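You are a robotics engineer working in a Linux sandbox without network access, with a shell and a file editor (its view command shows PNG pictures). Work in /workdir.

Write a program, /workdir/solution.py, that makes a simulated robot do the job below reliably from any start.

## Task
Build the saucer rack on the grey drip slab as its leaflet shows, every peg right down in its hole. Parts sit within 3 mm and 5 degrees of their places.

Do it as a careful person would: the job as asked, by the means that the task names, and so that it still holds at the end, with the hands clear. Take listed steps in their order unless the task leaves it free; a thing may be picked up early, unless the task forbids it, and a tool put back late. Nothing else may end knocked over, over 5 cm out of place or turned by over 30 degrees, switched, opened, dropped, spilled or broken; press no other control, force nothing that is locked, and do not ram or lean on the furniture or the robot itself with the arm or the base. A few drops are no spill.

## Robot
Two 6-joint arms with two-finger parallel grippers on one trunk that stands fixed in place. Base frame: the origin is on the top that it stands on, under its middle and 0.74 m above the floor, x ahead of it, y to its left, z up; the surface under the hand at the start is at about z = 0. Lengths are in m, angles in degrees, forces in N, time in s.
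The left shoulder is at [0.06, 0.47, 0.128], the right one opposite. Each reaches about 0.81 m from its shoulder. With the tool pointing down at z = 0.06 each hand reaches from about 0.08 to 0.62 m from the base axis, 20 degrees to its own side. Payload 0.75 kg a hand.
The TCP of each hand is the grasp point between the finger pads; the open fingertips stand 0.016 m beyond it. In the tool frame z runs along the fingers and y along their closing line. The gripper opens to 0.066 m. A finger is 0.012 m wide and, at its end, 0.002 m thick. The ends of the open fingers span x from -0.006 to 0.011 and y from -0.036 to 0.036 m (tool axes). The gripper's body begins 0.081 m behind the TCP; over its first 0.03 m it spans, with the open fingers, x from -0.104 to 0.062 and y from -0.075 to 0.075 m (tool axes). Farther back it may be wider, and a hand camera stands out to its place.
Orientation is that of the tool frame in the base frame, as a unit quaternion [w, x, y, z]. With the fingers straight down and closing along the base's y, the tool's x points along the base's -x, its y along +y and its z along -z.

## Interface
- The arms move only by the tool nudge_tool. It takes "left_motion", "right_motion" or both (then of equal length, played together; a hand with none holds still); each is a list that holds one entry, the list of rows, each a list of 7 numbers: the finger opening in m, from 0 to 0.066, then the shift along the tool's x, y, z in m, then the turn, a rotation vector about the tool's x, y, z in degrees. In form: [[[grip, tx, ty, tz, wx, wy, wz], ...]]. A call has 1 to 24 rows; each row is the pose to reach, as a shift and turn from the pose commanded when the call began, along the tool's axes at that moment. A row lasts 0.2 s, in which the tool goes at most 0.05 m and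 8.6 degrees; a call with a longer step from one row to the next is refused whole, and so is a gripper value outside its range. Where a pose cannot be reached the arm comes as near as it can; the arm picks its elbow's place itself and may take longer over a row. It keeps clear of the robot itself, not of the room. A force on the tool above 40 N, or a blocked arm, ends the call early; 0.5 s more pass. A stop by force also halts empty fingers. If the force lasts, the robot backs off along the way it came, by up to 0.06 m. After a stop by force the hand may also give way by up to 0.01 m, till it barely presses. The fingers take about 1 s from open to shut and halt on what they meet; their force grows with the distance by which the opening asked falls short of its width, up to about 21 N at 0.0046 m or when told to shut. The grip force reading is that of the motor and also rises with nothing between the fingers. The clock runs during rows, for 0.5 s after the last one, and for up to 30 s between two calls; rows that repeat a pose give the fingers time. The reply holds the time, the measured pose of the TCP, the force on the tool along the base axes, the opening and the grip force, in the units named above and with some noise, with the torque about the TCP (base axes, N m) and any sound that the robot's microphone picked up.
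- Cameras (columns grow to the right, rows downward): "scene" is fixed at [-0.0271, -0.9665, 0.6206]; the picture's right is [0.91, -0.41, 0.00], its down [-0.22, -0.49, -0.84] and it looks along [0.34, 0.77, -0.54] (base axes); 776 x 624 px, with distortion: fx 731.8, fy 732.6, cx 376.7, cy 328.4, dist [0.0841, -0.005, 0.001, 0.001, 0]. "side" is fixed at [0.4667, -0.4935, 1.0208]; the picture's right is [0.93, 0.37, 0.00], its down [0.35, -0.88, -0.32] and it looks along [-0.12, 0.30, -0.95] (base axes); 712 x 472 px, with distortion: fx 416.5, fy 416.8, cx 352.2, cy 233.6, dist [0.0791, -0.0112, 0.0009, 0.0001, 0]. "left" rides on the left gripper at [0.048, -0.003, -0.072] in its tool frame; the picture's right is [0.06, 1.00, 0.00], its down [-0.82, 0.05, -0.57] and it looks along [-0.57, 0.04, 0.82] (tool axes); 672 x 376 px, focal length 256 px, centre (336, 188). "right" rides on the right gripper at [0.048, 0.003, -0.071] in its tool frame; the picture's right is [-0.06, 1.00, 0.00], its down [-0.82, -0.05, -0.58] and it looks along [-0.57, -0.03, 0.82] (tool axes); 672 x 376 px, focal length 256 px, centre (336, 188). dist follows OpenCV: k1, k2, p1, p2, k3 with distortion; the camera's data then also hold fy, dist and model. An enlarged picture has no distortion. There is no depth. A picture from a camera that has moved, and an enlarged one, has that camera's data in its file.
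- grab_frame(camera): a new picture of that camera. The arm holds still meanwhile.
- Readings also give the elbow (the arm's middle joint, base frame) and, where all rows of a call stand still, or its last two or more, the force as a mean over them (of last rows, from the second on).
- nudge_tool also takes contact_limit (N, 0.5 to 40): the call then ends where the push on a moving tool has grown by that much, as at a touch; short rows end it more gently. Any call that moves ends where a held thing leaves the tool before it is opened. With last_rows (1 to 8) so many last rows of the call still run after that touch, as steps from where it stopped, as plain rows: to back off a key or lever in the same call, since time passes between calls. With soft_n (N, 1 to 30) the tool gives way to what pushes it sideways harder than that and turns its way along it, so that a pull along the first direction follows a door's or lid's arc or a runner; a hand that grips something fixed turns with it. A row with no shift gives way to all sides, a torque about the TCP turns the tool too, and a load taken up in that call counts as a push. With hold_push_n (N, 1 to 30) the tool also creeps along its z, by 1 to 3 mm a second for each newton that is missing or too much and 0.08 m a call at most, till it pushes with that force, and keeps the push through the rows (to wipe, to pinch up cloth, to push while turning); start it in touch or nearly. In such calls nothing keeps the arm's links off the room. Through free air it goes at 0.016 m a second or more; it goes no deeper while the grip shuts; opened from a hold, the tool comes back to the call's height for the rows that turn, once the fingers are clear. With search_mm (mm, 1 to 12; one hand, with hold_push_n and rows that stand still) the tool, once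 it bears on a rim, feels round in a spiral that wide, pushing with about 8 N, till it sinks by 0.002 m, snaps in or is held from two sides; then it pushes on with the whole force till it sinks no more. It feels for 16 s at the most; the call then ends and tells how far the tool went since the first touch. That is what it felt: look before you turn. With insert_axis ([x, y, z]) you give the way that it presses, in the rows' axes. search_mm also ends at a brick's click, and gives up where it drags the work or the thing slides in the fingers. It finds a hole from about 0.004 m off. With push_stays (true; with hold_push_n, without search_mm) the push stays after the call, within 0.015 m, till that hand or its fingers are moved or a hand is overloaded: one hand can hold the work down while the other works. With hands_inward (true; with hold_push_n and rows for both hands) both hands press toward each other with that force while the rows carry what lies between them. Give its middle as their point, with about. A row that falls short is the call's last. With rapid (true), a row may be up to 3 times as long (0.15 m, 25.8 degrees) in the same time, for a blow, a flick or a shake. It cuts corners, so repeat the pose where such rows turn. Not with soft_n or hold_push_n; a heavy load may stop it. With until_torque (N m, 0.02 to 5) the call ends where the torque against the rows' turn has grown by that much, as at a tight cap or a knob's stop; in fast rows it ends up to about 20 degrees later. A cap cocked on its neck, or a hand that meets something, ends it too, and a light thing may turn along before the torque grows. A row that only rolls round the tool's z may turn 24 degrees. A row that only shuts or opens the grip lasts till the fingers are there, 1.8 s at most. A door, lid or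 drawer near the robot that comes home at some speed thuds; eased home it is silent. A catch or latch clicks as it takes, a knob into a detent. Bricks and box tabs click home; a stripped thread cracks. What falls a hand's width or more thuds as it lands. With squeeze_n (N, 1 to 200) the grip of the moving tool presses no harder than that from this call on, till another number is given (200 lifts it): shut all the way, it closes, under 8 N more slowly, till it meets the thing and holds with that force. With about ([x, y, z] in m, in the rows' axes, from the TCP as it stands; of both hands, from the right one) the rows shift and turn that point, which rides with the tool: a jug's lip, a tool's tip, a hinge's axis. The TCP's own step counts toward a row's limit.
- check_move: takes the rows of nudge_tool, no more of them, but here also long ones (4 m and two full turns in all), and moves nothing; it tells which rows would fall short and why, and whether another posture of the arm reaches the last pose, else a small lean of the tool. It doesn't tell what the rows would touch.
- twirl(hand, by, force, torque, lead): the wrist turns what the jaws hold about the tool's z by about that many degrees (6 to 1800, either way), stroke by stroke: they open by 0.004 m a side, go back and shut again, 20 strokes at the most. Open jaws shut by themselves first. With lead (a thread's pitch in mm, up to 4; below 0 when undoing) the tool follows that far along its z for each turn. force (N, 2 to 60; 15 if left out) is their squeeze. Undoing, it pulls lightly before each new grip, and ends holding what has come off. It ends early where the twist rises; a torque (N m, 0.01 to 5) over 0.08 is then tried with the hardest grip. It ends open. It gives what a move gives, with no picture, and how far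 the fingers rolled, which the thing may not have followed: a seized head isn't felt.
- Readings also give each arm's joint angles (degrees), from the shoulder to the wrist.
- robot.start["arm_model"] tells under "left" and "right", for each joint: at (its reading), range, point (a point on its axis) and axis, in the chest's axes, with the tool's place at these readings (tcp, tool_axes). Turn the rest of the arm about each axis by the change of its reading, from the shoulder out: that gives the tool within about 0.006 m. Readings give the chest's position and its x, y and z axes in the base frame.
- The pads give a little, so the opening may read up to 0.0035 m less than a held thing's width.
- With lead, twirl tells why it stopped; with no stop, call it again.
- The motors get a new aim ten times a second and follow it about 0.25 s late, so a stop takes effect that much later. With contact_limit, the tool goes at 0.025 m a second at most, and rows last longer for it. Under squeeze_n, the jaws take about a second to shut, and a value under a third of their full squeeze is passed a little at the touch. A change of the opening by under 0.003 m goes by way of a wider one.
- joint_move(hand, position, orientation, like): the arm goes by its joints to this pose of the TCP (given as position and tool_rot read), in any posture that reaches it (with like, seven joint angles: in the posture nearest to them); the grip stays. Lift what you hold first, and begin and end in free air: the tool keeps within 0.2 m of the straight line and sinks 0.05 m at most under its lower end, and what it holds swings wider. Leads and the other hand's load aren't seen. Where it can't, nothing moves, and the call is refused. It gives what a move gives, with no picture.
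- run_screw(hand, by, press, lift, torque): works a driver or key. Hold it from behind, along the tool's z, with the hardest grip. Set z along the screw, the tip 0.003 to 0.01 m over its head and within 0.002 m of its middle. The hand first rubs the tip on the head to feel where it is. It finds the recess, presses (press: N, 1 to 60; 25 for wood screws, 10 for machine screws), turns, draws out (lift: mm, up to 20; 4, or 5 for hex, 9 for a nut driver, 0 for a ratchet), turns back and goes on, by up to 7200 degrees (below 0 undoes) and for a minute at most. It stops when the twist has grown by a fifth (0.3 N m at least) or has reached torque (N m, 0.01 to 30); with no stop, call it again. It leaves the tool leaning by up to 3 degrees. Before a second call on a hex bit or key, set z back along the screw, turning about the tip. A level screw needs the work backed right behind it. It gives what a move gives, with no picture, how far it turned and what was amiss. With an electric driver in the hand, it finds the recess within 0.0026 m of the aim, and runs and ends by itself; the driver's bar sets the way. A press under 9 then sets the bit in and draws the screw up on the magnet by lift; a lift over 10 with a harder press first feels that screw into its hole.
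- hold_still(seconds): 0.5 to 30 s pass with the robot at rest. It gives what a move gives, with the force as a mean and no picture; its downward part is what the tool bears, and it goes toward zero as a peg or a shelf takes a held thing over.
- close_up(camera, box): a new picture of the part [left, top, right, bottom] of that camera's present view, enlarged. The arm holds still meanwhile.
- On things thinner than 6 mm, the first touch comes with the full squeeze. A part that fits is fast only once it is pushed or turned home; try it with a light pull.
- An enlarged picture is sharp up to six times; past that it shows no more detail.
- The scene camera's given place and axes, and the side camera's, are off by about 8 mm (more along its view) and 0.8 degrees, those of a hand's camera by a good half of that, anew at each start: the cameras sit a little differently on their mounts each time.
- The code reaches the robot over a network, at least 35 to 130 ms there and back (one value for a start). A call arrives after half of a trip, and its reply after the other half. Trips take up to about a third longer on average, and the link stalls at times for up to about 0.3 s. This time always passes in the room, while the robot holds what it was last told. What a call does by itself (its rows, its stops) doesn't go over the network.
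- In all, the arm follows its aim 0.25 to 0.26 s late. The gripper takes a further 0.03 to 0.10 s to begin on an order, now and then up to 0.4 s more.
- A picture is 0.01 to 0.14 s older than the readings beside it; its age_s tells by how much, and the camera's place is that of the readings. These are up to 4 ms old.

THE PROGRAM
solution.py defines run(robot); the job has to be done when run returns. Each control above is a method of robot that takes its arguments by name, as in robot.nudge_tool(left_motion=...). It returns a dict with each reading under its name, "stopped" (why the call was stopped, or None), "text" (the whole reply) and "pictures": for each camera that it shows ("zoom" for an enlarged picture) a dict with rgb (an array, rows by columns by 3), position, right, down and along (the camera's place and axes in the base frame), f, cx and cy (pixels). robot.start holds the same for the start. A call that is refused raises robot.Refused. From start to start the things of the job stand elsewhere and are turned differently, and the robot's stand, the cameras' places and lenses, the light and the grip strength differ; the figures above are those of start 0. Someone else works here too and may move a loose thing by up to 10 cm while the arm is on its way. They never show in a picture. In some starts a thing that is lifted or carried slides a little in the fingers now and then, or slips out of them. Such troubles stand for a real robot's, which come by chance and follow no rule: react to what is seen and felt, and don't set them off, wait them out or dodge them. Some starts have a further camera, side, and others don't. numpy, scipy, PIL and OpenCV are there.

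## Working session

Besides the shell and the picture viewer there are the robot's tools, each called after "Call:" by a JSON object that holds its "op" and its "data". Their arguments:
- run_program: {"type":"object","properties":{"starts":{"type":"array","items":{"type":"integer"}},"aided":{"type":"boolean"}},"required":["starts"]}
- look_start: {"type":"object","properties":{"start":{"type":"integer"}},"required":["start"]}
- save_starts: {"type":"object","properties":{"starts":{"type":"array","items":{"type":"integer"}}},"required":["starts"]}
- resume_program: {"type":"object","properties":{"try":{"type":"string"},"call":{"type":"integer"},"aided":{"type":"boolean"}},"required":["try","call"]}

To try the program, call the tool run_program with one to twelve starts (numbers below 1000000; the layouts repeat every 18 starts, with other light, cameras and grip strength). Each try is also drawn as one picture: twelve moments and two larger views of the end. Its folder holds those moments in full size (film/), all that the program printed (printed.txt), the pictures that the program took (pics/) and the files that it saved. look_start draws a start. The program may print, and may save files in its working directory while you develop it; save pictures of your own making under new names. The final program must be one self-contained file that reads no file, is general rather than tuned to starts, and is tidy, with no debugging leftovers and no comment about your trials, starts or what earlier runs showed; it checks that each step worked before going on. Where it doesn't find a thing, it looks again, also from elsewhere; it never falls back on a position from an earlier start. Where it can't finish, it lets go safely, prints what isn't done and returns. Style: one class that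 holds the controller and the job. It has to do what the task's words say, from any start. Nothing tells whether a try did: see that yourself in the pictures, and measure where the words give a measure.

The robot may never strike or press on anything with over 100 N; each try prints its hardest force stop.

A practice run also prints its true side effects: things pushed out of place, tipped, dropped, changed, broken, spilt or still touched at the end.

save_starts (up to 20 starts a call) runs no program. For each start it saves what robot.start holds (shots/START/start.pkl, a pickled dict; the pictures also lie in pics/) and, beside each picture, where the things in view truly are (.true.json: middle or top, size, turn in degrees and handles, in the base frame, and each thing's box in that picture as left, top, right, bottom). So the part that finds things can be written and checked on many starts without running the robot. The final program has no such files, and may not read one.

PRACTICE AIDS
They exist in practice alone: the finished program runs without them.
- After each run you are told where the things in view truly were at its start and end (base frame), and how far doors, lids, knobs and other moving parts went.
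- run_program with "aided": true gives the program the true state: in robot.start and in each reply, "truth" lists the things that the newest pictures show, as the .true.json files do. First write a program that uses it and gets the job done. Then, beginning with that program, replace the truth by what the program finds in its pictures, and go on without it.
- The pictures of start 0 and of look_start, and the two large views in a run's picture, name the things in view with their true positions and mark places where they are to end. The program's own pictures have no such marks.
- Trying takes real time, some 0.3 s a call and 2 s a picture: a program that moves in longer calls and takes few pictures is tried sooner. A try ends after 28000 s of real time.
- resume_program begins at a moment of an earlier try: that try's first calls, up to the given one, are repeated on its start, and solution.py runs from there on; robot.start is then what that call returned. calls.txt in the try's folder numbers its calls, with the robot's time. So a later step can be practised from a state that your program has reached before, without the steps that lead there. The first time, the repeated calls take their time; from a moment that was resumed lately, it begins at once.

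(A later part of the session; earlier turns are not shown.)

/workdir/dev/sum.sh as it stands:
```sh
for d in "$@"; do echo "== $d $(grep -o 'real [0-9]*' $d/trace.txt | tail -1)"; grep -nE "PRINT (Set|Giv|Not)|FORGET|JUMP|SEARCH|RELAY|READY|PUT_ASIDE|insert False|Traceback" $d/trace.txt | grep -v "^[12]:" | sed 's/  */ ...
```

Call:
{"op": "run_program", "data": {"starts": [67,97,101,106,107,90,94,100,102,104], "aided": true}}

```text
start 67: the program ran to its end; ended at 772 s after 501 calls; force stops 0; side effects: none; picture: runs/013_start67/film.png
truly, at the start (base frame, m): peg rail middle [0.112, -0.16, 0.009], turned -51.0 degrees; peg rail middle [0.407, -0.253, 0.009], turned 80.0 degrees; tall peg middle [0.431, 0.078, 0.062], turned 79.0 degrees; tall peg middle [0.466, 0.027, 0.062], turned 79.0 degrees; short peg middle [0.301, 0.103, 0.041], turned 79.0 degrees; short peg middle [0.379, 0.043, 0.041], turned 79.0 degrees; short peg middle [0.293, 0.06, 0.041], turned 79.0 degrees; short peg middle [0.388, 0.087, 0.041], turned 79.0 degrees; short peg middle [0.423, 0.035, 0.041], turned 79.0 degrees; short peg middle [0.474, 0.07, 0.041], turned 79.0 degrees; tall peg middle [0.344, 0.095, 0.062], turned 79.0 degrees; tall peg middle [0.336, 0.052, 0.062], turned 79.0 degrees; handle bar middle [0.361, -0.465, 0.006], turned 155.0 degrees; handle bar middle [0.46, -0.461, 0.006], turned -113.0 degrees; teaspoon holder middle [0.117, -0.322, 0.04], turned 143.0 degrees; peg holder middle [0.383, 0.065, 0.011], turned -101.0 degrees
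truly, at the end (base frame, m): peg rail middle [0.242, -0.163, 0.021], turned -90.0 degrees; peg rail middle [0.321, -0.163, 0.021], turned 90.0 degrees; tall peg middle [0.241, -0.243, 0.068], turned 32.0 degrees; tall peg middle [0.242, -0.083, 0.068], turned 32.0 degrees; short peg middle [0.32, -0.204, 0.047], turned 30.0 degrees; short peg middle [0.241, -0.124, 0.047], turned -18.0 degrees; short peg middle [0.322, -0.124, 0.047], turned 45.0 degrees; short peg middle [0.241, -0.164, 0.047], turned -15.0 degrees; short peg middle [0.321, -0.163, 0.047], turned 30.0 degrees; short peg middle [0.242, -0.203, 0.047], turned -15.0 degrees; tall peg middle [0.32, -0.243, 0.068], turned 15.0 degrees; tall peg middle [0.321, -0.083, 0.068], turned 15.0 degrees; handle bar middle [0.282, -0.084, 0.118], turned -180.0 degrees; handle bar middle [0.281, -0.243, 0.118], turned -180.0 degrees; teaspoon holder middle [0.28, -0.317, 0.052], turned 83.0 degrees; gas ring middle [0.346, 0.46, 0.042], turned -90.0 degrees
The rack is built.

start 97: the program ran to its end; ended at 912 s after 587 calls; force stops 0; side effects: none; picture: runs/013_start97/film.png
truly, at the start (base frame, m): peg rail middle [0.114, -0.207, 0.009], turned -97.0 degrees; peg rail middle [0.442, -0.064, 0.009], turned 116.0 degrees; tall peg middle [0.286, 0.08, 0.062], turned 97.0 degrees; tall peg middle [0.335, 0.042, 0.062], turned 97.0 degrees; short peg middle [0.155, 0.064, 0.041], turned 97.0 degrees; short peg middle [0.248, 0.031, 0.041], turned 97.0 degrees; short peg middle [0.16, 0.02, 0.041], turned 97.0 degrees; short peg middle [0.242, 0.075, 0.041], turned 97.0 degrees; short peg middle [0.291, 0.037, 0.041], turned 97.0 degrees; short peg middle [0.329, 0.086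, 0.041], turned 97.0 degrees; tall peg middle [0.198, 0.069, 0.062], turned 97.0 degrees; tall peg middle [0.204, 0.026, 0.062], turned 97.0 degrees; handle bar middle [0.405, -0.439, 0.006], turned 163.0 degrees; handle bar middle [0.586, -0.374, 0.006], turned -97.0 degrees; teaspoon holder middle [0.211, -0.447, 0.04], turned -38.0 degrees; peg holder middle [0.245, 0.053, 0.011], turned -83.0 degrees
truly, at the end (base frame, m): peg rail middle [0.321, -0.164, 0.021], turned -90.0 degrees; peg rail middle [0.242, -0.164, 0.021], turned 90.0 degrees; tall peg middle [0.241, -0.083, 0.068], turned 31.0 degrees; tall peg middle [0.242, -0.244, 0.068], turned 45.0 degrees; short peg middle [0.321, -0.205, 0.047], turned 60.0 degrees; short peg middle [0.321, -0.124, 0.047], turned 61.0 degrees; short peg middle [0.321, -0.164, 0.047], turned 62.0 degrees; short peg middle [0.242, -0.164, 0.047], turned 91.0 degrees; short peg middle [0.242, -0.124, 0.047], turned 45.0 degrees; short peg middle [0.241, -0.203, 0.047], turned 1.0 degrees; tall peg middle [0.322, -0.244, 0.068], turned 31.0 degrees; tall peg middle [0.321, -0.084, 0.068], turned 29.0 degrees; handle bar middle [0.281, -0.083, 0.118], turned 179.0 degrees; handle bar middle [0.283, -0.244, 0.118], turned 1.0 degrees; teaspoon holder middle [0.28, -0.318, 0.052], turned 24.0 degrees; gas ring middle [0.346, 0.46, 0.042], turned -90.0 degrees
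The rack is built.

start 101: the program ran to its end; ended at 682 s after 451 calls; force stops 0; side effects: none; picture: runs/013_start101/film.png
truly, at the start (base frame, m): peg rail middle [0.4, -0.142, 0.009], turned 85.0 degrees; peg rail middle [0.455, -0.2, 0.009], turned 90.0 degrees; tall peg middle [0.355, 0.092, 0.062], turned 75.0 degrees; tall peg middle [0.387, 0.038, 0.062], turned 75.0 degrees; short peg middle [0.227, 0.125, 0.041], turned 75.0 degrees; short peg middle [0.302, 0.06, 0.041], turned 75.0 degrees; short peg middle [0.216, 0.083, 0.041], turned 75.0 degrees; short peg middle [0.313, 0.103, 0.041], turned 75.0 degrees; short peg middle [0.344, 0.049, 0.041], turned 75.0 degrees; short peg middle [0.398, 0.081, 0.041], turned 75.0 degrees; tall peg middle [0.27, 0.114, 0.062], turned 75.0 degrees; tall peg middle [0.259, 0.071, 0.062], turned 75.0 degrees; handle bar middle [0.423, -0.44, 0.006], turned -37.0 degrees; handle bar middle [0.492, -0.254, 0.006], turned 89.0 degrees; teaspoon holder middle [0.297, -0.447, 0.04], turned 43.0 degrees; peg holder middle [0.307, 0.082, 0.011], turned -105.0 degrees
truly, at the end (base frame, m): peg rail middle [0.32, -0.164, 0.021], turned 90.0 degrees; peg rail middle [0.24, -0.164, 0.021], turned 90.0 degrees; tall peg middle [0.24, -0.243, 0.068], turned 15.0 degrees; tall peg middle [0.32, -0.243, 0.068], turned 15.0 degrees; short peg middle [0.241, -0.124, 0.047], turned 31.0 degrees; short peg middle [0.32, -0.203, 0.047], turned 0.0 degrees; short peg middle [0.32, -0.163, 0.047], turned 45.0 degrees; short peg middle [0.241, -0.164, 0.047], turned 15.0 degrees; short peg middle [0.321, -0.123, 0.047], turned 45.0 degrees; short peg middle [0.241, -0.204, 0.047], turned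 0.0 degrees; tall peg middle [0.241, -0.084, 0.068], turned 0.0 degrees; tall peg middle [0.321, -0.083, 0.068], turned 0.0 degrees; handle bar middle [0.281, -0.084, 0.118], turned 0.0 degrees; handle bar middle [0.281, -0.243, 0.118], turned 0.0 degrees; teaspoon holder middle [0.281, -0.317, 0.052], turned 85.0 degrees; gas ring middle [0.346, 0.46, 0.042], turned -90.0 degrees
The rack is built.

start 106: the program ran to its end; ended at 745 s after 478 calls; force stops 0; side effects: none; picture: runs/013_start106/film.png
truly, at the start (base frame, m): peg rail middle [0.413, -0.382, 0.009], turned -95.0 degrees; peg rail middle [0.472, -0.232, 0.009], turned 94.0 degrees; tall peg middle [0.399, 0.024, 0.062], turned 85.0 degrees; tall peg middle [0.439, -0.024, 0.062], turned 85.0 degrees; short peg middle [0.267, 0.036, 0.041], turned 85.0 degrees; short peg middle [0.351, -0.016, 0.041], turned 85.0 degrees; short peg middle [0.263, -0.008, 0.041], turned 85.0 degrees; short peg middle [0.355, 0.028, 0.041], turned 85.0 degrees; short peg middle [0.395, -0.02, 0.041], turned 85.0 degrees; short peg middle [0.443, 0.02, 0.041], turned 85.0 degrees; tall peg middle [0.311, 0.032, 0.062], turned 85.0 degrees; tall peg middle [0.307, -0.012, 0.062], turned 85.0 degrees; handle bar middle [0.139, -0.292, 0.006], turned 74.0 degrees; handle bar middle [0.39, -0.555, 0.006], turned 13.0 degrees; teaspoon holder middle [0.273, -0.498, 0.04], turned 156.0 degrees; peg holder middle [0.353, 0.006, 0.011], turned -95.0 degrees
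truly, at the end (base frame, m): peg rail middle [0.241, -0.213, 0.021], turned -90.0 degrees; peg rail middle [0.322, -0.214, 0.021], turned 90.0 degrees; tall peg middle [0.24, -0.294, 0.068], turned 31.0 degrees; tall peg middle [0.241, -0.134, 0.068], turned 30.0 degrees; short peg middle [0.322, -0.253, 0.047], turned 60.0 degrees; short peg middle [0.321, -0.174, 0.047], turned 60.0 degrees; short peg middle [0.321, -0.213, 0.047], turned 60.0 degrees; short peg middle [0.241, -0.213, 0.047], turned 92.0 degrees; short peg middle [0.241, -0.174, 0.047], turned 0.0 degrees; short peg middle [0.241, -0.254, 0.047], turned 1.0 degrees; tall peg middle [0.321, -0.294, 0.068], turned -14.0 degrees; tall peg middle [0.322, -0.133, 0.068], turned 15.0 degrees; handle bar middle [0.282, -0.134, 0.118], turned 0.0 degrees; handle bar middle [0.281, -0.294, 0.118], turned 0.0 degrees; teaspoon holder middle [0.282, -0.367, 0.052], turned -144.0 degrees; gas ring middle [0.346, 0.41, 0.042], turned -90.0 degrees
The rack is built.

start 107: the program ran to its end; ended at 677 s after 442 calls; force stops 0; side effects: none; picture: runs/013_start107/film.png
truly, at the start (base frame, m): peg rail middle [0.393, -0.261, 0.009], turned -96.0 degrees; peg rail middle [0.467, -0.266, 0.009], turned -104.0 degrees; tall peg middle [0.25, -0.026, 0.062], turned 103.0 degrees; tall peg middle [0.303, -0.059, 0.062], turned 103.0 degrees; short peg middle [0.121, -0.056, 0.041], turned 103.0 degrees; short peg middle [0.217, -0.079, 0.041], turned 103.0 degrees; short peg middle [0.131, -0.099, 0.041], turned 103.0 degrees; short peg middle [0.207, -0.036, 0.041], turned 103.0 degrees; short peg middle [0.26, -0.069, 0.041], turned 103.0 degrees; short peg middle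 [0.293, -0.016, 0.041], turned 103.0 degrees; tall peg middle [0.164, -0.046, 0.062], turned 103.0 degrees; tall peg middle [0.174, -0.089, 0.062], turned 103.0 degrees; handle bar middle [0.432, -0.438, 0.006], turned -24.0 degrees; handle bar middle [0.262, -0.512, 0.006], turned 13.0 degrees; teaspoon holder middle [0.55, -0.583, 0.04], turned 171.0 degrees; burner crown middle [0.456, 0.525, 0.011], turned -20.0 degrees
truly, at the end (base frame, m): peg rail middle [0.241, -0.263, 0.021], turned -90.0 degrees; peg rail middle [0.32, -0.263, 0.021], turned -90.0 degrees; tall peg middle [0.32, -0.183, 0.068], turned 30.0 degrees; tall peg middle [0.242, -0.183, 0.068], turned 45.0 degrees; short peg middle [0.24, -0.303, 0.047], turned 121.0 degrees; short peg middle [0.321, -0.224, 0.047], turned 60.0 degrees; short peg middle [0.32, -0.303, 0.047], turned 61.0 degrees; short peg middle [0.321, -0.264, 0.047], turned 60.0 degrees; short peg middle [0.241, -0.264, 0.047], turned 45.0 degrees; short peg middle [0.241, -0.224, 0.047], turned 0.0 degrees; tall peg middle [0.24, -0.343, 0.068], turned 31.0 degrees; tall peg middle [0.32, -0.343, 0.068], turned 31.0 degrees; handle bar middle [0.281, -0.343, 0.118], turned 1.0 degrees; handle bar middle [0.281, -0.184, 0.118], turned 0.0 degrees; teaspoon holder middle [0.281, -0.417, 0.052], turned -177.0 degrees; burner crown middle [0.456, 0.525, 0.011], turned -20.0 degrees
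The rack is built.

start 90: the program ran to its end; ended at 917 s after 574 calls; force stops 0; side effects: none; picture: runs/013_start90/film.png
truly, at the start (base frame, m): peg rail middle [0.382, -0.193, 0.009], turned 85.0 degrees; peg rail middle [0.45, -0.235, 0.009], turned 88.0 degrees; tall peg middle [0.34, 0.071, 0.062], turned 102.0 degrees; tall peg middle [0.392, 0.037, 0.062], turned 102.0 degrees; short peg middle [0.21, 0.044, 0.041], turned 102.0 degrees; short peg middle [0.305, 0.019, 0.041], turned 102.0 degrees; short peg middle [0.219, 0.001, 0.041], turned 102.0 degrees; short peg middle [0.296, 0.062, 0.041], turned 102.0 degrees; short peg middle [0.349, 0.028, 0.041], turned 102.0 degrees; short peg middle [0.383, 0.08, 0.041], turned 102.0 degrees; tall peg middle [0.253, 0.053, 0.062], turned 102.0 degrees; tall peg middle [0.262, 0.01, 0.062], turned 102.0 degrees; handle bar middle [0.372, -0.426, 0.006], turned 66.0 degrees; handle bar middle [0.498, -0.522, 0.006], turned -20.0 degrees; teaspoon holder middle [0.153, -0.276, 0.04], turned -16.0 degrees; peg holder middle [0.301, 0.04, 0.011], turned -78.0 degrees
truly, at the end (base frame, m): peg rail middle [0.321, -0.163, 0.021], turned 90.0 degrees; peg rail middle [0.241, -0.164, 0.021], turned 90.0 degrees; tall peg middle [0.24, -0.243, 0.068], turned 45.0 degrees; tall peg middle [0.241, -0.084, 0.068], turned 45.0 degrees; short peg middle [0.32, -0.203, 0.047], turned 60.0 degrees; short peg middle [0.321, -0.124, 0.047], turned 60.0 degrees; short peg middle [0.32, -0.164, 0.047], turned 61.0 degrees; short peg middle [0.241, -0.163, 0.047], turned 91.0 degrees; short peg middle [0.242, -0.123, 0.047], turned 45.0 degrees; short peg middle [0.24, -0.203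, 0.047], turned 90.0 degrees; tall peg middle [0.321, -0.243, 0.068], turned 29.0 degrees; tall peg middle [0.321, -0.083, 0.068], turned 30.0 degrees; handle bar middle [0.281, -0.244, 0.118], turned 0.0 degrees; handle bar middle [0.282, -0.084, 0.118], turned 0.0 degrees; teaspoon holder middle [0.153, -0.276, 0.04], turned -16.0 degrees; gas ring middle [0.346, 0.46, 0.042], turned -90.0 degrees
Not in place: cup.

start 94: the program ran to its end; ended at 747 s after 493 calls; force stops 0; side effects: none; picture: runs/013_start94/film.png
truly, at the start (base frame, m): peg rail middle [0.18, -0.322, 0.009], turned 96.0 degrees; peg rail middle [0.425, -0.157, 0.009], turned 58.0 degrees; tall peg middle [0.375, 0.093, 0.062], turned 89.0 degrees; tall peg middle [0.417, 0.048, 0.062], turned 89.0 degrees; short peg middle [0.243, 0.096, 0.041], turned 89.0 degrees; short peg middle [0.33, 0.05, 0.041], turned 89.0 degrees; short peg middle [0.242, 0.052, 0.041], turned 89.0 degrees; short peg middle [0.331, 0.094, 0.041], turned 89.0 degrees; short peg middle [0.374, 0.049, 0.041], turned 89.0 degrees; short peg middle [0.419, 0.092, 0.041], turned 89.0 degrees; tall peg middle [0.287, 0.095, 0.062], turned 89.0 degrees; tall peg middle [0.286, 0.051, 0.062], turned 89.0 degrees; handle bar middle [0.31, -0.433, 0.006], turned -108.0 degrees; handle bar middle [0.414, -0.345, 0.006], turned -132.0 degrees; teaspoon holder middle [0.154, -0.114, 0.04], turned 130.0 degrees; peg holder middle [0.33, 0.072, 0.011], turned -91.0 degrees
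truly, at the end (base frame, m): peg rail middle [0.241, -0.163, 0.021], turned 90.0 degrees; peg rail middle [0.32, -0.164, 0.021], turned 90.0 degrees; tall peg middle [0.241, -0.243, 0.068], turned 32.0 degrees; tall peg middle [0.241, -0.083, 0.068], turned 30.0 degrees; short peg middle [0.321, -0.164, 0.047], turned 45.0 degrees; short peg middle [0.321, -0.204, 0.047], turned 75.0 degrees; short peg middle [0.321, -0.124, 0.047], turned 60.0 degrees; short peg middle [0.241, -0.164, 0.047], turned 15.0 degrees; short peg middle [0.241, -0.124, 0.047], turned 29.0 degrees; short peg middle [0.241, -0.204, 0.047], turned 29.0 degrees; tall peg middle [0.32, -0.243, 0.068], turned 15.0 degrees; tall peg middle [0.32, -0.083, 0.068], turned 15.0 degrees; handle bar middle [0.281, -0.243, 0.118], turned -180.0 degrees; handle bar middle [0.281, -0.084, 0.118], turned 180.0 degrees; teaspoon holder middle [0.281, -0.317, 0.052], turned 103.0 degrees; gas ring middle [0.346, 0.46, 0.042], turned -90.0 degrees
The rack is built.

start 100: the program ran to its end; ended at 834 s after 533 calls; force stops 0; side effects: none; picture: runs/013_start100/film.png
truly, at the start (base frame, m): peg rail middle [0.157, -0.124, 0.009], turned -96.0 degrees; peg rail middle [0.44, -0.226, 0.009], turned 96.0 degrees; tall peg middle [0.369, 0.097, 0.062], turned 111.0 degrees; tall peg middle [0.426, 0.072, 0.062], turned 111.0 degrees; short peg middle [0.246, 0.05, 0.041], turned 111.0 degrees; short peg middle [0.344, 0.04, 0.041], turned 111.0 degrees; short peg middle [0.261, 0.009, 0.041], turned 111.0 degrees; short peg middle [0.328, 0.081, 0.041], turned 111.0 degrees; short peg middle [0.385, 0.056, 0.041], turned 111.0 degrees; short peg middle [0.41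, 0.113, 0.041], turned 111.0 degrees; tall peg middle [0.287, 0.066, 0.062], turned 111.0 degrees; tall peg middle [0.303, 0.025, 0.062], turned 111.0 degrees; handle bar middle [0.432, -0.391, 0.006], turned -175.0 degrees; handle bar middle [0.414, -0.484, 0.006], turned -158.0 degrees; teaspoon holder middle [0.241, -0.457, 0.04], turned 87.0 degrees; peg holder middle [0.336, 0.061, 0.011], turned -69.0 degrees
truly, at the end (base frame, m): peg rail middle [0.32, -0.163, 0.021], turned -90.0 degrees; peg rail middle [0.242, -0.163, 0.021], turned 90.0 degrees; tall peg middle [0.241, -0.243, 0.068], turned 45.0 degrees; tall peg middle [0.242, -0.083, 0.068], turned 60.0 degrees; short peg middle [0.321, -0.164, 0.047], turned 60.0 degrees; short peg middle [0.32, -0.203, 0.047], turned 91.0 degrees; short peg middle [0.321, -0.124, 0.047], turned 75.0 degrees; short peg middle [0.242, -0.164, 0.047], turned 0.0 degrees; short peg middle [0.242, -0.124, 0.047], turned 61.0 degrees; short peg middle [0.241, -0.204, 0.047], turned 60.0 degrees; tall peg middle [0.32, -0.243, 0.068], turned 45.0 degrees; tall peg middle [0.32, -0.083, 0.068], turned 45.0 degrees; handle bar middle [0.281, -0.084, 0.118], turned -180.0 degrees; handle bar middle [0.281, -0.243, 0.118], turned -180.0 degrees; teaspoon holder middle [0.281, -0.317, 0.052], turned 147.0 degrees; gas ring middle [0.346, 0.46, 0.042], turned -90.0 degrees
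The rack is built.

start 102: the program ran to its end; ended at 781 s after 520 calls; force stops 0; side effects: none; picture: runs/013_start102/film.png
truly, at the start (base frame, m): peg rail middle [0.401, -0.242, 0.009], turned 87.0 degrees; peg rail middle [0.463, -0.2, 0.009], turned 90.0 degrees; tall peg middle [0.339, 0.093, 0.062], turned 107.0 degrees; tall peg middle [0.393, 0.063, 0.062], turned 107.0 degrees; short peg middle [0.212, 0.054, 0.041], turned 107.0 degrees; short peg middle [0.309, 0.038, 0.041], turned 107.0 degrees; short peg middle [0.225, 0.012, 0.041], turned 107.0 degrees; short peg middle [0.296, 0.08, 0.041], turned 107.0 degrees; short peg middle [0.351, 0.051, 0.041], turned 107.0 degrees; short peg middle [0.381, 0.106, 0.041], turned 107.0 degrees; tall peg middle [0.254, 0.067, 0.062], turned 107.0 degrees; tall peg middle [0.267, 0.025, 0.062], turned 107.0 degrees; handle bar middle [0.231, -0.424, 0.006], turned 130.0 degrees; handle bar middle [0.581, -0.434, 0.006], turned 37.0 degrees; teaspoon holder middle [0.36, -0.443, 0.04], turned -159.0 degrees; peg holder middle [0.303, 0.059, 0.011], turned -73.0 degrees
truly, at the end (base frame, m): peg rail middle [0.321, -0.163, 0.021], turned 90.0 degrees; peg rail middle [0.241, -0.163, 0.021], turned 90.0 degrees; tall peg middle [0.242, -0.083, 0.068], turned 45.0 degrees; tall peg middle [0.241, -0.243, 0.068], turned 46.0 degrees; short peg middle [0.321, -0.204, 0.047], turned 60.0 degrees; short peg middle [0.321, -0.124, 0.047], turned 60.0 degrees; short peg middle [0.321, -0.164, 0.047], turned 60.0 degrees; short peg middle [0.242, -0.164, 0.047], turned 75.0 degrees; short peg middle [0.241, -0.124, 0.047], turned 45.0 degrees; short peg middle [0.242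, -0.203, 0.047], turned 60.0 degrees; tall peg middle [0.321, -0.243, 0.068], turned 30.0 degrees; tall peg middle [0.321, -0.084, 0.068], turned 45.0 degrees; handle bar middle [0.282, -0.084, 0.118], turned 179.0 degrees; handle bar middle [0.281, -0.243, 0.118], turned 180.0 degrees; teaspoon holder middle [0.28, -0.317, 0.052], turned -113.0 degrees; gas ring middle [0.346, 0.46, 0.042], turned -90.0 degrees
The rack is built.

start 104: the program ran to its end; ended at 1288 s after 472 calls; force stops 0; side effects: none; picture: runs/013_start104/film.png
truly, at the start (base frame, m): peg rail middle [0.387, -0.239, 0.009], turned -97.0 degrees; peg rail middle [0.456, -0.181, 0.009], turned -86.0 degrees; tall peg middle [0.318, 0.057, 0.062], turned 63.0 degrees; tall peg middle [0.337, -0.002, 0.062], turned 63.0 degrees; short peg middle [0.201, 0.118, 0.041], turned 63.0 degrees; short peg middle [0.259, 0.038, 0.041], turned 63.0 degrees; short peg middle [0.181, 0.079, 0.041], turned 63.0 degrees; short peg middle [0.279, 0.078, 0.041], turned 63.0 degrees; short peg middle [0.298, 0.018, 0.041], turned 63.0 degrees; short peg middle [0.357, 0.037, 0.041], turned 63.0 degrees; tall peg middle [0.24, 0.098, 0.062], turned 63.0 degrees; tall peg middle [0.22, 0.059, 0.062], turned 63.0 degrees; handle bar middle [0.386, -0.407, 0.006], turned -169.0 degrees; handle bar middle [0.522, -0.476, 0.006], turned 145.0 degrees; teaspoon holder middle [0.269, -0.488, 0.04], turned 39.0 degrees; peg holder middle [0.269, 0.058, 0.011], turned -117.0 degrees
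truly, at the end (base frame, m): peg rail middle [0.321, -0.164, 0.021], turned -90.0 degrees; peg rail middle [0.358, -0.158, 0.014], turned -91.0 degrees; tall peg middle [0.318, 0.057, 0.062], turned 63.0 degrees; tall peg middle [0.337, -0.002, 0.062], turned 63.0 degrees; short peg middle [0.201, 0.118, 0.041], turned 63.0 degrees; short peg middle [0.259, 0.038, 0.041], turned 63.0 degrees; short peg middle [0.181, 0.079, 0.041], turned 63.0 degrees; short peg middle [0.279, 0.078, 0.041], turned 63.0 degrees; short peg middle [0.298, 0.018, 0.041], turned 63.0 degrees; short peg middle [0.357, 0.037, 0.041], turned 63.0 degrees; tall peg middle [0.24, 0.098, 0.062], turned 63.0 degrees; tall peg middle [0.22, 0.059, 0.062], turned 63.0 degrees; handle bar middle [0.386, -0.407, 0.006], turned -169.0 degrees; handle bar middle [0.522, -0.476, 0.006], turned 145.0 degrees; teaspoon holder middle [0.269, -0.488, 0.04], turned 39.0 degrees; gas ring middle [0.346, 0.46, 0.042], turned -90.0 degrees
Not in place: rail, short peg, short peg, short peg, short peg, short peg, short peg, tall peg, tall peg, tall peg, tall peg, bar, bar, cup.
```

```bash
cd /workdir; N=12 bash dev/sum.sh runs/013_start*; grep -n "" runs/013_start90/trace.txt | grep -v "look\|travel\| go \|slip" | tail -50 | cut -c1-160
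```

```text
== runs/013_start100 real 1483
97: 98.2 c45 insert False [0.0 0.0] feet [0.7 1.3 13.1 1.0 1.3 13.1]
312: 311.9 c195 insert False [0.0 0.0] feet [1.1 1.0 17.4]
380: 382.7 c245 RELAY real 748
390: 388.2 c246 READY_LEFT real 754
505: 520.0 c333 insert False [0.0 0.0] feet [1.8 2.6 18.9]
593: 607.5 c397 slip gain 9.6 [0.0 -0.0 22.0 0.0 -13.0 -0.0] JUMP
632: 649.7 c426 slip gain 6.4 [6.0 0.0 12.0 -0.0 -6.0 0.0] JUMP
== runs/013_start101 real 1231
480: 480.9 c324 slip gain 11.8 [-4.0 0.0 18.0 -0.0 -14.0 0.0] JUMP
516: 515.9 c350 slip gain 8.2 [-0.0 -0.0 24.0 0.0 -14.0 -0.0] JUMP
== runs/013_start102 real 1387
325: 309.5 c205 insert False [0.0 0.0] feet [2.3 1.1 17.9]
357: 337.4 c228 RELAY real 661
367: 342.9 c229 READY_LEFT real 667
397: 386.4 c254 slip gain 5.3 [0.0 -0.0 1.0 -0.0 -1.0 0.0] JUMP
407: 392.9 c260 insert False [0.0 0.0] feet [2.0 -2.4 13.5]
== runs/013_start104 real 1914
100: 100.2 c47 insert False [0.0 0.0] feet [0.8 0.8 12.8 0.7 0.8 13.0]
140: 143.1 c75 PRINT Setback: the right arm was stopped: stopped in row 13 (right hand): the held thing left the tool; the command
143: 146.3 c77 FORGET rail#8 [256.3 -155.0 66.0]
145: 150.3 c79 SEARCH real 299
181: 194.8 c102 FORGET rail#23 [355.0 -151.8 0.0]
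204: 194.8 c102 FORGET rail#24 [360.9 -152.1 7.3]
261: 261.3 c126 FORGET rail#25 [354.7 -151.3 -0.0]
295: 261.3 c126 FORGET rail#26 [360.4 -151.7 7.4]
296: 261.3 c126 PRINT Setback: no rail is within reach.
299: 294.6 c128 SEARCH real 522
335: 336.9 c151 FORGET rail#27 [354.1 -151.0 0.0]
358: 336.9 c151 FORGET rail#28 [359.8 -151.7 8.2]
== runs/013_start106 real 1317
587: 604.0 c398 insert False [0.0 0.0] feet [1.1 0.5 9.4 0.7 0.5 9.9]
== runs/013_start107 real 1233
== runs/013_start67 real 1333
343: 339.8 c220 RELAY real 648
353: 345.4 c221 READY_LEFT real 654
== runs/013_start90 real 1569
235: 221.5 c125 insert False [0.0 0.0] feet [1.9 1.3 17.0]
337: 320.7 c198 insert False [0.0 0.0] feet [2.8 2.3 18.4]
519: 508.6 c332 insert False [0.0 0.0] feet [2.3 1.1 17.6]
662: 662.9 c438 insert False [0.0 0.0] feet [0.3 1.1 11.5 0.2 1.7 0.5]
727: 742.2 c485 RELAY real 1374
728: 742.2 c485 PRINT Setback: no cup is within reach.
732: 748.0 c488 RELAY real 1379
733: 748.0 c488 PRINT Setback: no cup is within reach.
736: 751.3 c490 SEARCH real 1382
761: 794.0 c513 RELAY real 1437
762: 794.0 c513 PRINT Setback: no cup is within reach.
766: 801.0 c515 RELAY real 1443
== runs/013_start94 real 1332
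295: 274.0 c176 insert False [0.0 0.0] feet [2.2 0.3 18.0]
366: 343.1 c228 RELAY real 662
376: 349.0 c229 READY_LEFT real 668
598: 584.2 c396 slip gain 5.8 [6.0 0.0 20.0 -0.0 -6.0 0.0] JUMP
== runs/013_start97 real 1573
142: 141.1 c72 insert False [0.0 0.0] feet [0.3 1.1 0.5 2.4 0.6 13.5]
286: 277.9 c171 insert False [0.0 0.0] feet [1.5 1.1 18.0]
389: 378.5 c247 insert False [0.0 0.0] feet [0.6 0.9 16.9]
421: 407.1 c269 FORGET holder#7 [267.5 47.0 -0.0]
423: 407.1 c269 PRINT Setback: the holder is not where it should be.
426: 412.8 c272 SEARCH real 777
511: 510.8 c323 insert False [0.0 0.0] feet [1.6 2.2 17.7]
575: 571.9 c369 insert False [0.0 0.0] feet [1.0 2.3 18.3]
830: 857.8 c560 insert False [0.0 0.0] feet [1.5 0.5 5.8]
771: 804.4 c517  RELAY real 1445
772: 804.4 c517  PRINT Setback: no cup is within reach.
773: 804.4 c517  RECOVER real 1446
774: 806.2 c518  RECOVER real 1447
775: 807.9 c519  SEARCH real 1448
776: 809.4 c520      grip 0.066 gap 65.9 0.0
799: 849.8 c542    plan right cup#22 slab#5 inf
800: 849.8 c542  RELAY real 1499
801: 849.8 c542  PRINT Setback: no cup is within reach.
802: 849.8 c542  RECOVER real 1499
803: 855.6 c543  RECOVER real 1504
804: 857.2 c544    plan right cup#22 slab#5 inf
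805: 857.2 c544  RELAY real 1505
806: 857.2 c544  PRINT Setback: no cup is within reach.
807: 857.2 c544  RECOVER real 1505
808: 859.0 c545  RECOVER real 1507
809: 860.6 c546    plan right cup#22 slab#5 inf
810: 860.6 c546  RELAY real 1509
811: 860.6 c546  PRINT Setback: no cup is within reach.
812: 860.6 c546  RECOVER real 1509
813: 862.4 c547  RECOVER real 1510
814: 864.0 c548  SEARCH real 1511
815: 865.5 c549      grip 0.066 gap 65.9 0.1
838: 905.9 c571    plan right cup#22 slab#5 inf
839: 905.9 c571  RELAY real 1562
840: 905.9 c571  PRINT Setback: no cup is within reach.
841: 905.9 c571  RECOVER real 1562
842: 911.9 c572  RECOVER real 1567
843: 913.5 c573  LET_GO real 1569
844: 913.5 c573  LET_GO real 1569
846: 916.8 c574  PRINT Not in place: cup.
847: 916.8 c574  end 0 slab [0. 0. 0. 0. 0. 0.]
848: 916.8 c574  end 1 pins [-0. -0. -0.  0.  0.  0.]
849: 916.8 c574  end 2 holder [-239.3   19.3   -0.2   -0.1   -0.   101.5]
850: 916.8 c574  end 3 rail [-36.4 -39.9  12.    0.1   0.1 179.8]
851: 916.8 c574  end 4 rail [-36.8  39.8  11.9  -0.   -0.1 180. ]
852: 916.8 c574  end 5 bar [-116.3    0.6  111.8   -0.     0.    90.3]
853: 916.8 c574  end 6 bar [ 44.    0.  111.8  -0.    0.   89.8]
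854: 916.8 c574  end 7 tall peg [-116.   -39.9   12.    -0.    -0.    90. ]
855: 916.8 c574  end 8 tall peg [-116.9   39.9   12.    -0.1    0.    90. ]
856: 916.8 c574  end 9 tall peg [43.1 39.6 12.   0.   0.  90. ]
857: 916.8 c574  end 10 tall peg [ 43.1 -41.   12.    0.   -0.   90. ]
858: 916.8 c574  end 11 short peg [-76.2  39.8  11.9   0.2  -0.1  90. ]
859: 916.8 c574  end 12 short peg [-76.8 -39.5  12.    0.1  -0.1  90. ]
860: 916.8 c574  end 13 short peg [-36.6 -40.   12.    0.   -0.   90. ]
861: 916.8 c574  end 14 short peg [  3.4 -40.7  12.   -0.   -0.   90. ]
862: 916.8 c574  end 15 short peg [-36.1  39.3  11.9   0.1  -0.2  90. ]
863: 916.8 c574  end 16 short peg [ 3.1 39.1 11.9  0.  -0.2 90. ]
864: 916.8 c574  end 17 cup [  76.  -128.4   80.4  179.2  -15.3    0.2]
865: 916.8 c574  offsets [-0.5   0.36 -0.11  4.97 -1.04 -0.72] band [0.   0.32 0.3  0.31 0.05 0.07]
```

```bash
cd /workdir && grep -n "" runs/013_start104/trace.txt | sed -n '60,330p' | grep -v "look[0-9]*  *$\|travel right \[[0-9]*0.0 " | cut -c1-200 | head -110
```

```text
70:  43.2 c25     plan right rail#8 slab#5 0.69
71:  43.2 c25     plan right rail#9 slab#5 0.67
72:  43.2 c25   PICK right rail#9 [384.0 -233.2 -0.0] pitch 0 [0.0 0.0 9.0] yaw 0 real 140
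73:  66.3 c26       grip 0.034 gap 34.0 0.1
74:  71.7 c27       travel right [384.2 -231.2 65.0] err [-0.7 2.3 1.5] gap 34.0
75:  71.7 c28       look12  slab#5 0.11/18 d[-0.3 -0.0 -0.6]
76:  73.9 c29       go z50 err [-1.0 1.7 1.0] [0.1 0.2 0.3] F [0.1 -0.1 0.7] gap 34.0
77:  73.9 c30       look13  slab#5 0.00/17 d[-0.1 0.1 0.2]
78:  76.3 c31       go z20 err [-0.1 1.5 -1.0] [0.1 0.2 0.3] F [-0.2 0.3 0.8] gap 34.0
79:  77.9 c32       go z20 err [-1.0 0.0 -2.1] [-0.2 0.2 0.3] F [1.9 3.0 -0.8] gap 34.0
80:  79.5 c33       go z20 err [-1.3 -0.4 -2.0] [-0.3 0.3 0.1] F [0.1 -0.1 -1.7] gap 34.0
81:  81.2 c34       go z20 err [-0.8 0.1 -1.6] [-0.1 0.3 -0.1] F [-1.9 0.0 -2.6] gap 34.0
82:  82.8 c35       grip 0.0 gap 21.6 29.7
83:  85.0 c36       go z54 err [-1.4 -1.5 -4.1] [-0.5 0.5 -0.2] F [0.1 -0.5 -3.3] gap 21.6
84:  85.0 c37       look14  HELD 1.00/261 d[-0.1 0.3 -0.4 -0.2 -0.1 -0.1] sd[0.2 0.3 0.3 0.4 0.1 0.2]; slab#5 0.00/19 d[-0.1 -0.0 -0.4]
85:  85.0 c37        slip gain 0.0 [-0.0 -0.0 -0.0 0.0 0.0 0.0] 
86:  85.0 c37   PLACE right rail slab#5 [317.0 -158.9 12.1]
87:  88.3 c38       travel right [317.2 -156.2 80.2] err [0.9 -0.6 0.4] gap 21.6
88:  88.3 c39       look15  HELD 0.97/226 d[-0.0 0.1 -0.0 0.1 -0.0 0.0] sd[0.2 0.2 0.3 0.4 0.1 0.2]
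89:  88.3 c39        slip gain 0.0 [-0.0 -0.0 0.0 0.0 0.0 0.0] 
90:  90.8 c40       go z61 err [0.5 -0.5 1.1] [0.1 -0.4 -0.1] F [0.8 1.0 0.5] gap 21.6
91:  90.8 c41       look16  HELD 0.97/236 d[-0.0 0.0 0.0 0.0 -0.0 0.0] sd[0.2 0.2 0.3 0.3 0.1 0.2]
92:  90.8 c41        slip gain 0.0 [0.0 -0.0 -0.0 0.0 0.0 0.0] 
93:  93.4 c42       go z48 err [0.1 -1.4 -0.3] [-0.4 0.1 0.1] F [-0.2 -0.3 1.2] gap 21.6
94:  95.0 c43       go z48 err [0.5 -0.8 -0.5] [-0.1 -0.0 -0.5] F [2.0 2.5 -1.5] gap 21.6
95:  96.6 c44       go z48 err [0.8 -0.4 -0.1] [-0.2 -0.1 0.0] F [-0.3 0.0 -2.1] gap 21.6
96:  98.2 c45       go z48 err [0.8 -0.2 0.1] [-0.2 -0.1 0.0] F [1.1 1.4 -1.5] gap 21.6
97: 100.2 c46       PUSH z39 err [0.8 0.8 4.8] [0.1 0.0 -0.0] F [-0.6 -1.7 14.2] gap 21.6
98: 100.2 c47       look17  HELD 0.98/244 d[-0.0 -0.0 0.1 -0.1 0.1 -0.0] sd[0.2 0.2 0.3 0.3 0.1 0.2]; slab#5 0.34/71 d[0.0 0.1 -0.0]
99: 100.2 c47        slip gain 0.0 [0.0 -0.0 -0.0 0.0 0.0 0.0] 
100: 100.2 c47     insert False [0.0 0.0] feet [0.8 0.8 12.8 0.7 0.8 13.0]
101: 100.2 c47   PRINT The rail has not gone in; trying again.
102: 103.0 c48       go z78 err [-1.9 -0.9 -3.5] [-0.2 0.4 0.2] F [-0.4 -1.0 -3.8] gap 21.6
103: 103.0 c49       look18  HELD 0.97/206 d[0.0 -0.0 -0.1 0.0 -0.0 -0.0] sd[0.2 0.2 0.3 0.3 0.1 0.2]
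104: 103.0 c49        slip gain 0.0 [0.0 -0.0 -0.0 0.0 0.0 0.0] 
105: 105.8 c50       travel right [316.9 -156.6 80.1] err [0.9 -0.2 -1.2] gap 21.6
106: 105.8 c51       look19  HELD 0.97/215 d[0.0 -0.0 -0.0 -0.0 -0.0 -0.0] sd[0.2 0.2 0.3 0.3 0.1 0.2]
107: 105.8 c51        slip gain 0.0 [0.0 -0.0 -0.0 0.0 0.0 0.0] 
108: 108.3 c52       go z61 err [0.6 1.9 2.0] [0.3 -0.0 0.0] F [0.5 0.5 2.1] gap 21.6
109: 108.3 c53       look20  HELD 0.98/229 d[0.0 -0.0 -0.0 0.0 -0.0 0.0] sd[0.2 0.2 0.3 0.3 0.1 0.2]
110: 108.3 c53        slip gain 0.0 [0.0 -0.0 -0.0 0.0 0.0 0.0] 
111: 110.8 c54       go z48 err [-0.0 0.7 1.0] [0.4 -0.2 -0.0] F [0.4 0.8 0.8] gap 21.6
112: 112.4 c55       go z48 err [-0.8 0.1 1.5] [0.1 0.1 -0.0] F [-1.6 -1.7 -0.6] gap 21.6
113: 114.0 c56       go z48 err [1.0 -0.5 0.2] [-0.1 -0.3 0.1] F [-0.6 -2.5 -0.6] gap 21.6
114: 115.7 c57       go z48 err [-0.4 0.2 0.2] [0.1 0.1 -0.2] F [0.5 1.1 -1.2] gap 21.6
115: 117.7 c58       PUSH z39 err [-0.1 0.6 -0.3] [0.0 0.1 0.1] F [0.1 0.2 0.8] gap 21.6
116: 117.7 c59       look21  HELD 0.97/249 d[-0.1 -0.0 0.1 -0.1 0.1 -0.0] sd[0.2 0.2 0.3 0.3 0.1 0.2]
117: 117.7 c59        slip gain 0.0 [0.0 -0.0 -0.0 0.0 0.0 0.0] 
118: 120.1 c60       PUSH z28 err [-0.3 0.5 2.9] [-0.1 0.0 -0.0] F [-0.8 0.4 11.1] gap 21.6
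119: 120.1 c61       look22  HELD 0.98/256 d[-0.0 -0.0 0.0 -0.1 -0.0 -0.0] sd[0.2 0.2 0.3 0.3 0.1 0.2]
120: 120.1 c61        slip gain 0.0 [0.0 -0.0 -0.0 0.0 0.0 0.0] 
121: 120.1 c61     insert True [-0.4 -0.4] feet [-0.6 -0.0 0.1 -0.6 -0.0 -0.2]
122: 122.2 c62       PUSH z31 err [-0.2 0.4 0.5] [-0.1 -0.0 0.0] F [-1.4 -1.6 -1.4] gap 21.6
123: 123.8 c63       grip 0.034 gap 34.4 0.0
124: 125.9 c64       go z77 err [-0.3 0.3 -1.2] [-0.0 0.2 0.0] F [0.9 -0.3 -2.9] gap 34.4
126: 125.9 c65     plan right rail#8 slab#5 0.67
127: 125.9 c65   PICK right rail#8 [452.3 -174.9 -0.1] pitch 0 [0.0 0.0 9.0] yaw 0 real 268
128: 129.4 c66       travel right [452.2 -172.9 65.0] err [-2.4 0.2 -2.0] gap 34.4
129: 129.4 c67       look24  slab#5 0.00/17 d[0.4 -0.0 -0.3]
130: 131.6 c68       go z50 err [1.0 1.6 1.9] [0.3 0.0 -0.2] F [1.0 0.1 1.4] gap 34.4
131: 131.6 c69       look25  slab#5 0.00/16 d[-0.1 0.1 -0.0]
132: 133.9 c70       go z20 err [1.2 0.7 1.1] [0.2 -0.3 0.0] F [1.2 0.7 1.3] gap 34.4
133: 135.5 c71       go z20 err [-0.7 -0.7 -0.5] [-0.1 0.1 0.0] F [1.8 -0.1 1.3] gap 34.4
134: 137.3 c72       grip 0.0 gap 21.2 29.9
135: 139.5 c73       go z54 err [-0.7 -0.3 -4.2] [-0.3 0.4 0.0] F [-0.4 0.5 -2.5] gap 21.2
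136: 139.5 c74       look26  HELD 0.98/263 d[0.2 0.2 -0.4 0.0 -0.2 -0.2] sd[0.2 0.2 0.3 0.4 0.1 0.2]; slab#5 0.00/16 d[-0.0 -0.0 0.0]
137: 139.5 c74        slip gain 0.0 [-0.0 0.0 0.0 0.0 0.0 0.0] 
138: 139.5 c74   PLACE right rail slab#5 [237.0 -159.7 12.1]
139: 143.1 c75     !! travel the right arm was stopped: stopped in row 13 (right hand): the held thing left the tool; the commanded pose is now the measured one
140: 143.1 c75   PRINT Setback: the right arm was stopped: stopped in row 13 (right hand): the held thing left the tool; the commanded pose is now the measured one.
141: 143.1 c75   RECOVER real 291
142: 144.7 c76   RECOVER real 294
143: 146.3 c77     FORGET rail#8 [256.3 -155.0 66.0]
144: 147.9 c78       grip 0.012 gap 12.0 0.1
145: 150.3 c79   SEARCH real 299
146: 152.4 c80       grip 0.066 gap 65.4 0.1
167: 194.8 c102      look36  slab#5 0.38/40 d[0.1 0.3 -0.4]
169: 194.8 c102    NEW rail#23 in None [354.0 -150.0 0.0 0.0 0.0 90.0]
170: 194.8 c102      look27  rail#23 0.39/89 d[-2.1 -1.2 -0.0]
171: 194.8 c102      look28  rail#23 0.32/85 d[-2.1 -1.2 -0.0]
173: 194.8 c102      look30  rail#23 0.30/61 d[-2.0 -1.2 0.0]
174: 194.8 c102      look31  rail#23 0.33/83 d[-2.0 -1.1 -0.0]
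179: 194.8 c102      look36  rail#23 0.37/99 d[-2.0 -1.2 -0.0]
180: 194.8 c102      look37  rail#23 0.33/67 d[-2.0 -1.2 -0.1]
181: 194.8 c102    FORGET rail#23 [355.0 -151.8 0.0]
182: 194.8 c102     try rail 0.22 [360.7 -152.1 15.5 -70.1 -65.0 71.3]
183: 194.8 c102     try rail 0.98 [347.1 -151.9 19.5 99.4 99.2 43.5]
184: 194.8 c102     try rail 0.23 [541.2 -227.1 50.0 -30.9 -29.1 84.1]
185: 194.8 c102     try rail 0.25 [525.2 -226.2 54.4 53.2 54.5 69.4]
186: 194.8 c102     try rail 0.18 [533.1 -316.7 52.9 -35.5 -22.7 76.8]
187: 194.8 c102     try rail 0.27 [521.7 -327.7 48.5 45.7 38.4 77.9]
188: 194.8 c102     try rail 0.38 [545.9 -148.8 40.8 -68.6 -5.2 -157.4]
189: 194.8 c102     try rail 0.36 [524.1 -162.3 77.1 -35.1 -98.5 -97.3]
190: 194.8 c102     try rail 0.24 [536.6 -309.2 50.1 -26.1 -18.4 80.1]
191: 194.8 c102     try rail 0.31 [535.1 -308.3 49.7 -18.4 -10.1 80.6]
192: 194.8 c102    NEW rail#24 in None [360.2 -151.9 7.4 -37.0 -37.0 84.2]
193: 194.8 c102      look27  rail#24 0.37/84 d[-0.3 -0.5 -0.8]
194: 194.8 c102      look28  rail#24 0.34/87 d[-0.4 -0.6 -0.8]
196: 194.8 c102      look30  rail#24 0.48/60 d[-0.4 -0.6 -0.8]
197: 194.8 c102      look31  rail#24 0.34/82 d[-0.3 -0.6 -0.8]
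202: 194.8 c102      look36  rail#24 0.37/93 d[-0.3 -0.6 -0.8]
203: 194.8 c102      look37  rail#24 0.43/60 d[-0.3 -0.5 -0.8]
204: 194.8 c102    FORGET rail#24 [360.9 -152.1 7.3]
225: 261.3 c126      look36  slab#5 0.38/40 d[0.0 0.4 -0.3]
231: 261.3 c126      look42  slab#5 0.46/39 d[-0.4 0.1 -0.1]
238: 261.3 c126    NEW rail#25 in None [352.0 -150.0 0.0 0.0 0.0 90.0]
239: 261.3 c126      look27  rail#25 0.42/90 d[-1.4 -2.9 0.0]
240: 261.3 c126      look28  rail#25 0.33/85 d[-1.4 -3.0 0.0]
242: 261.3 c126      look30  rail#25 0.33/61 d[-1.4 -2.9 0.0]
243: 261.3 c126      look31  rail#25 0.35/84 d[-1.4 -2.9 0.0]
```

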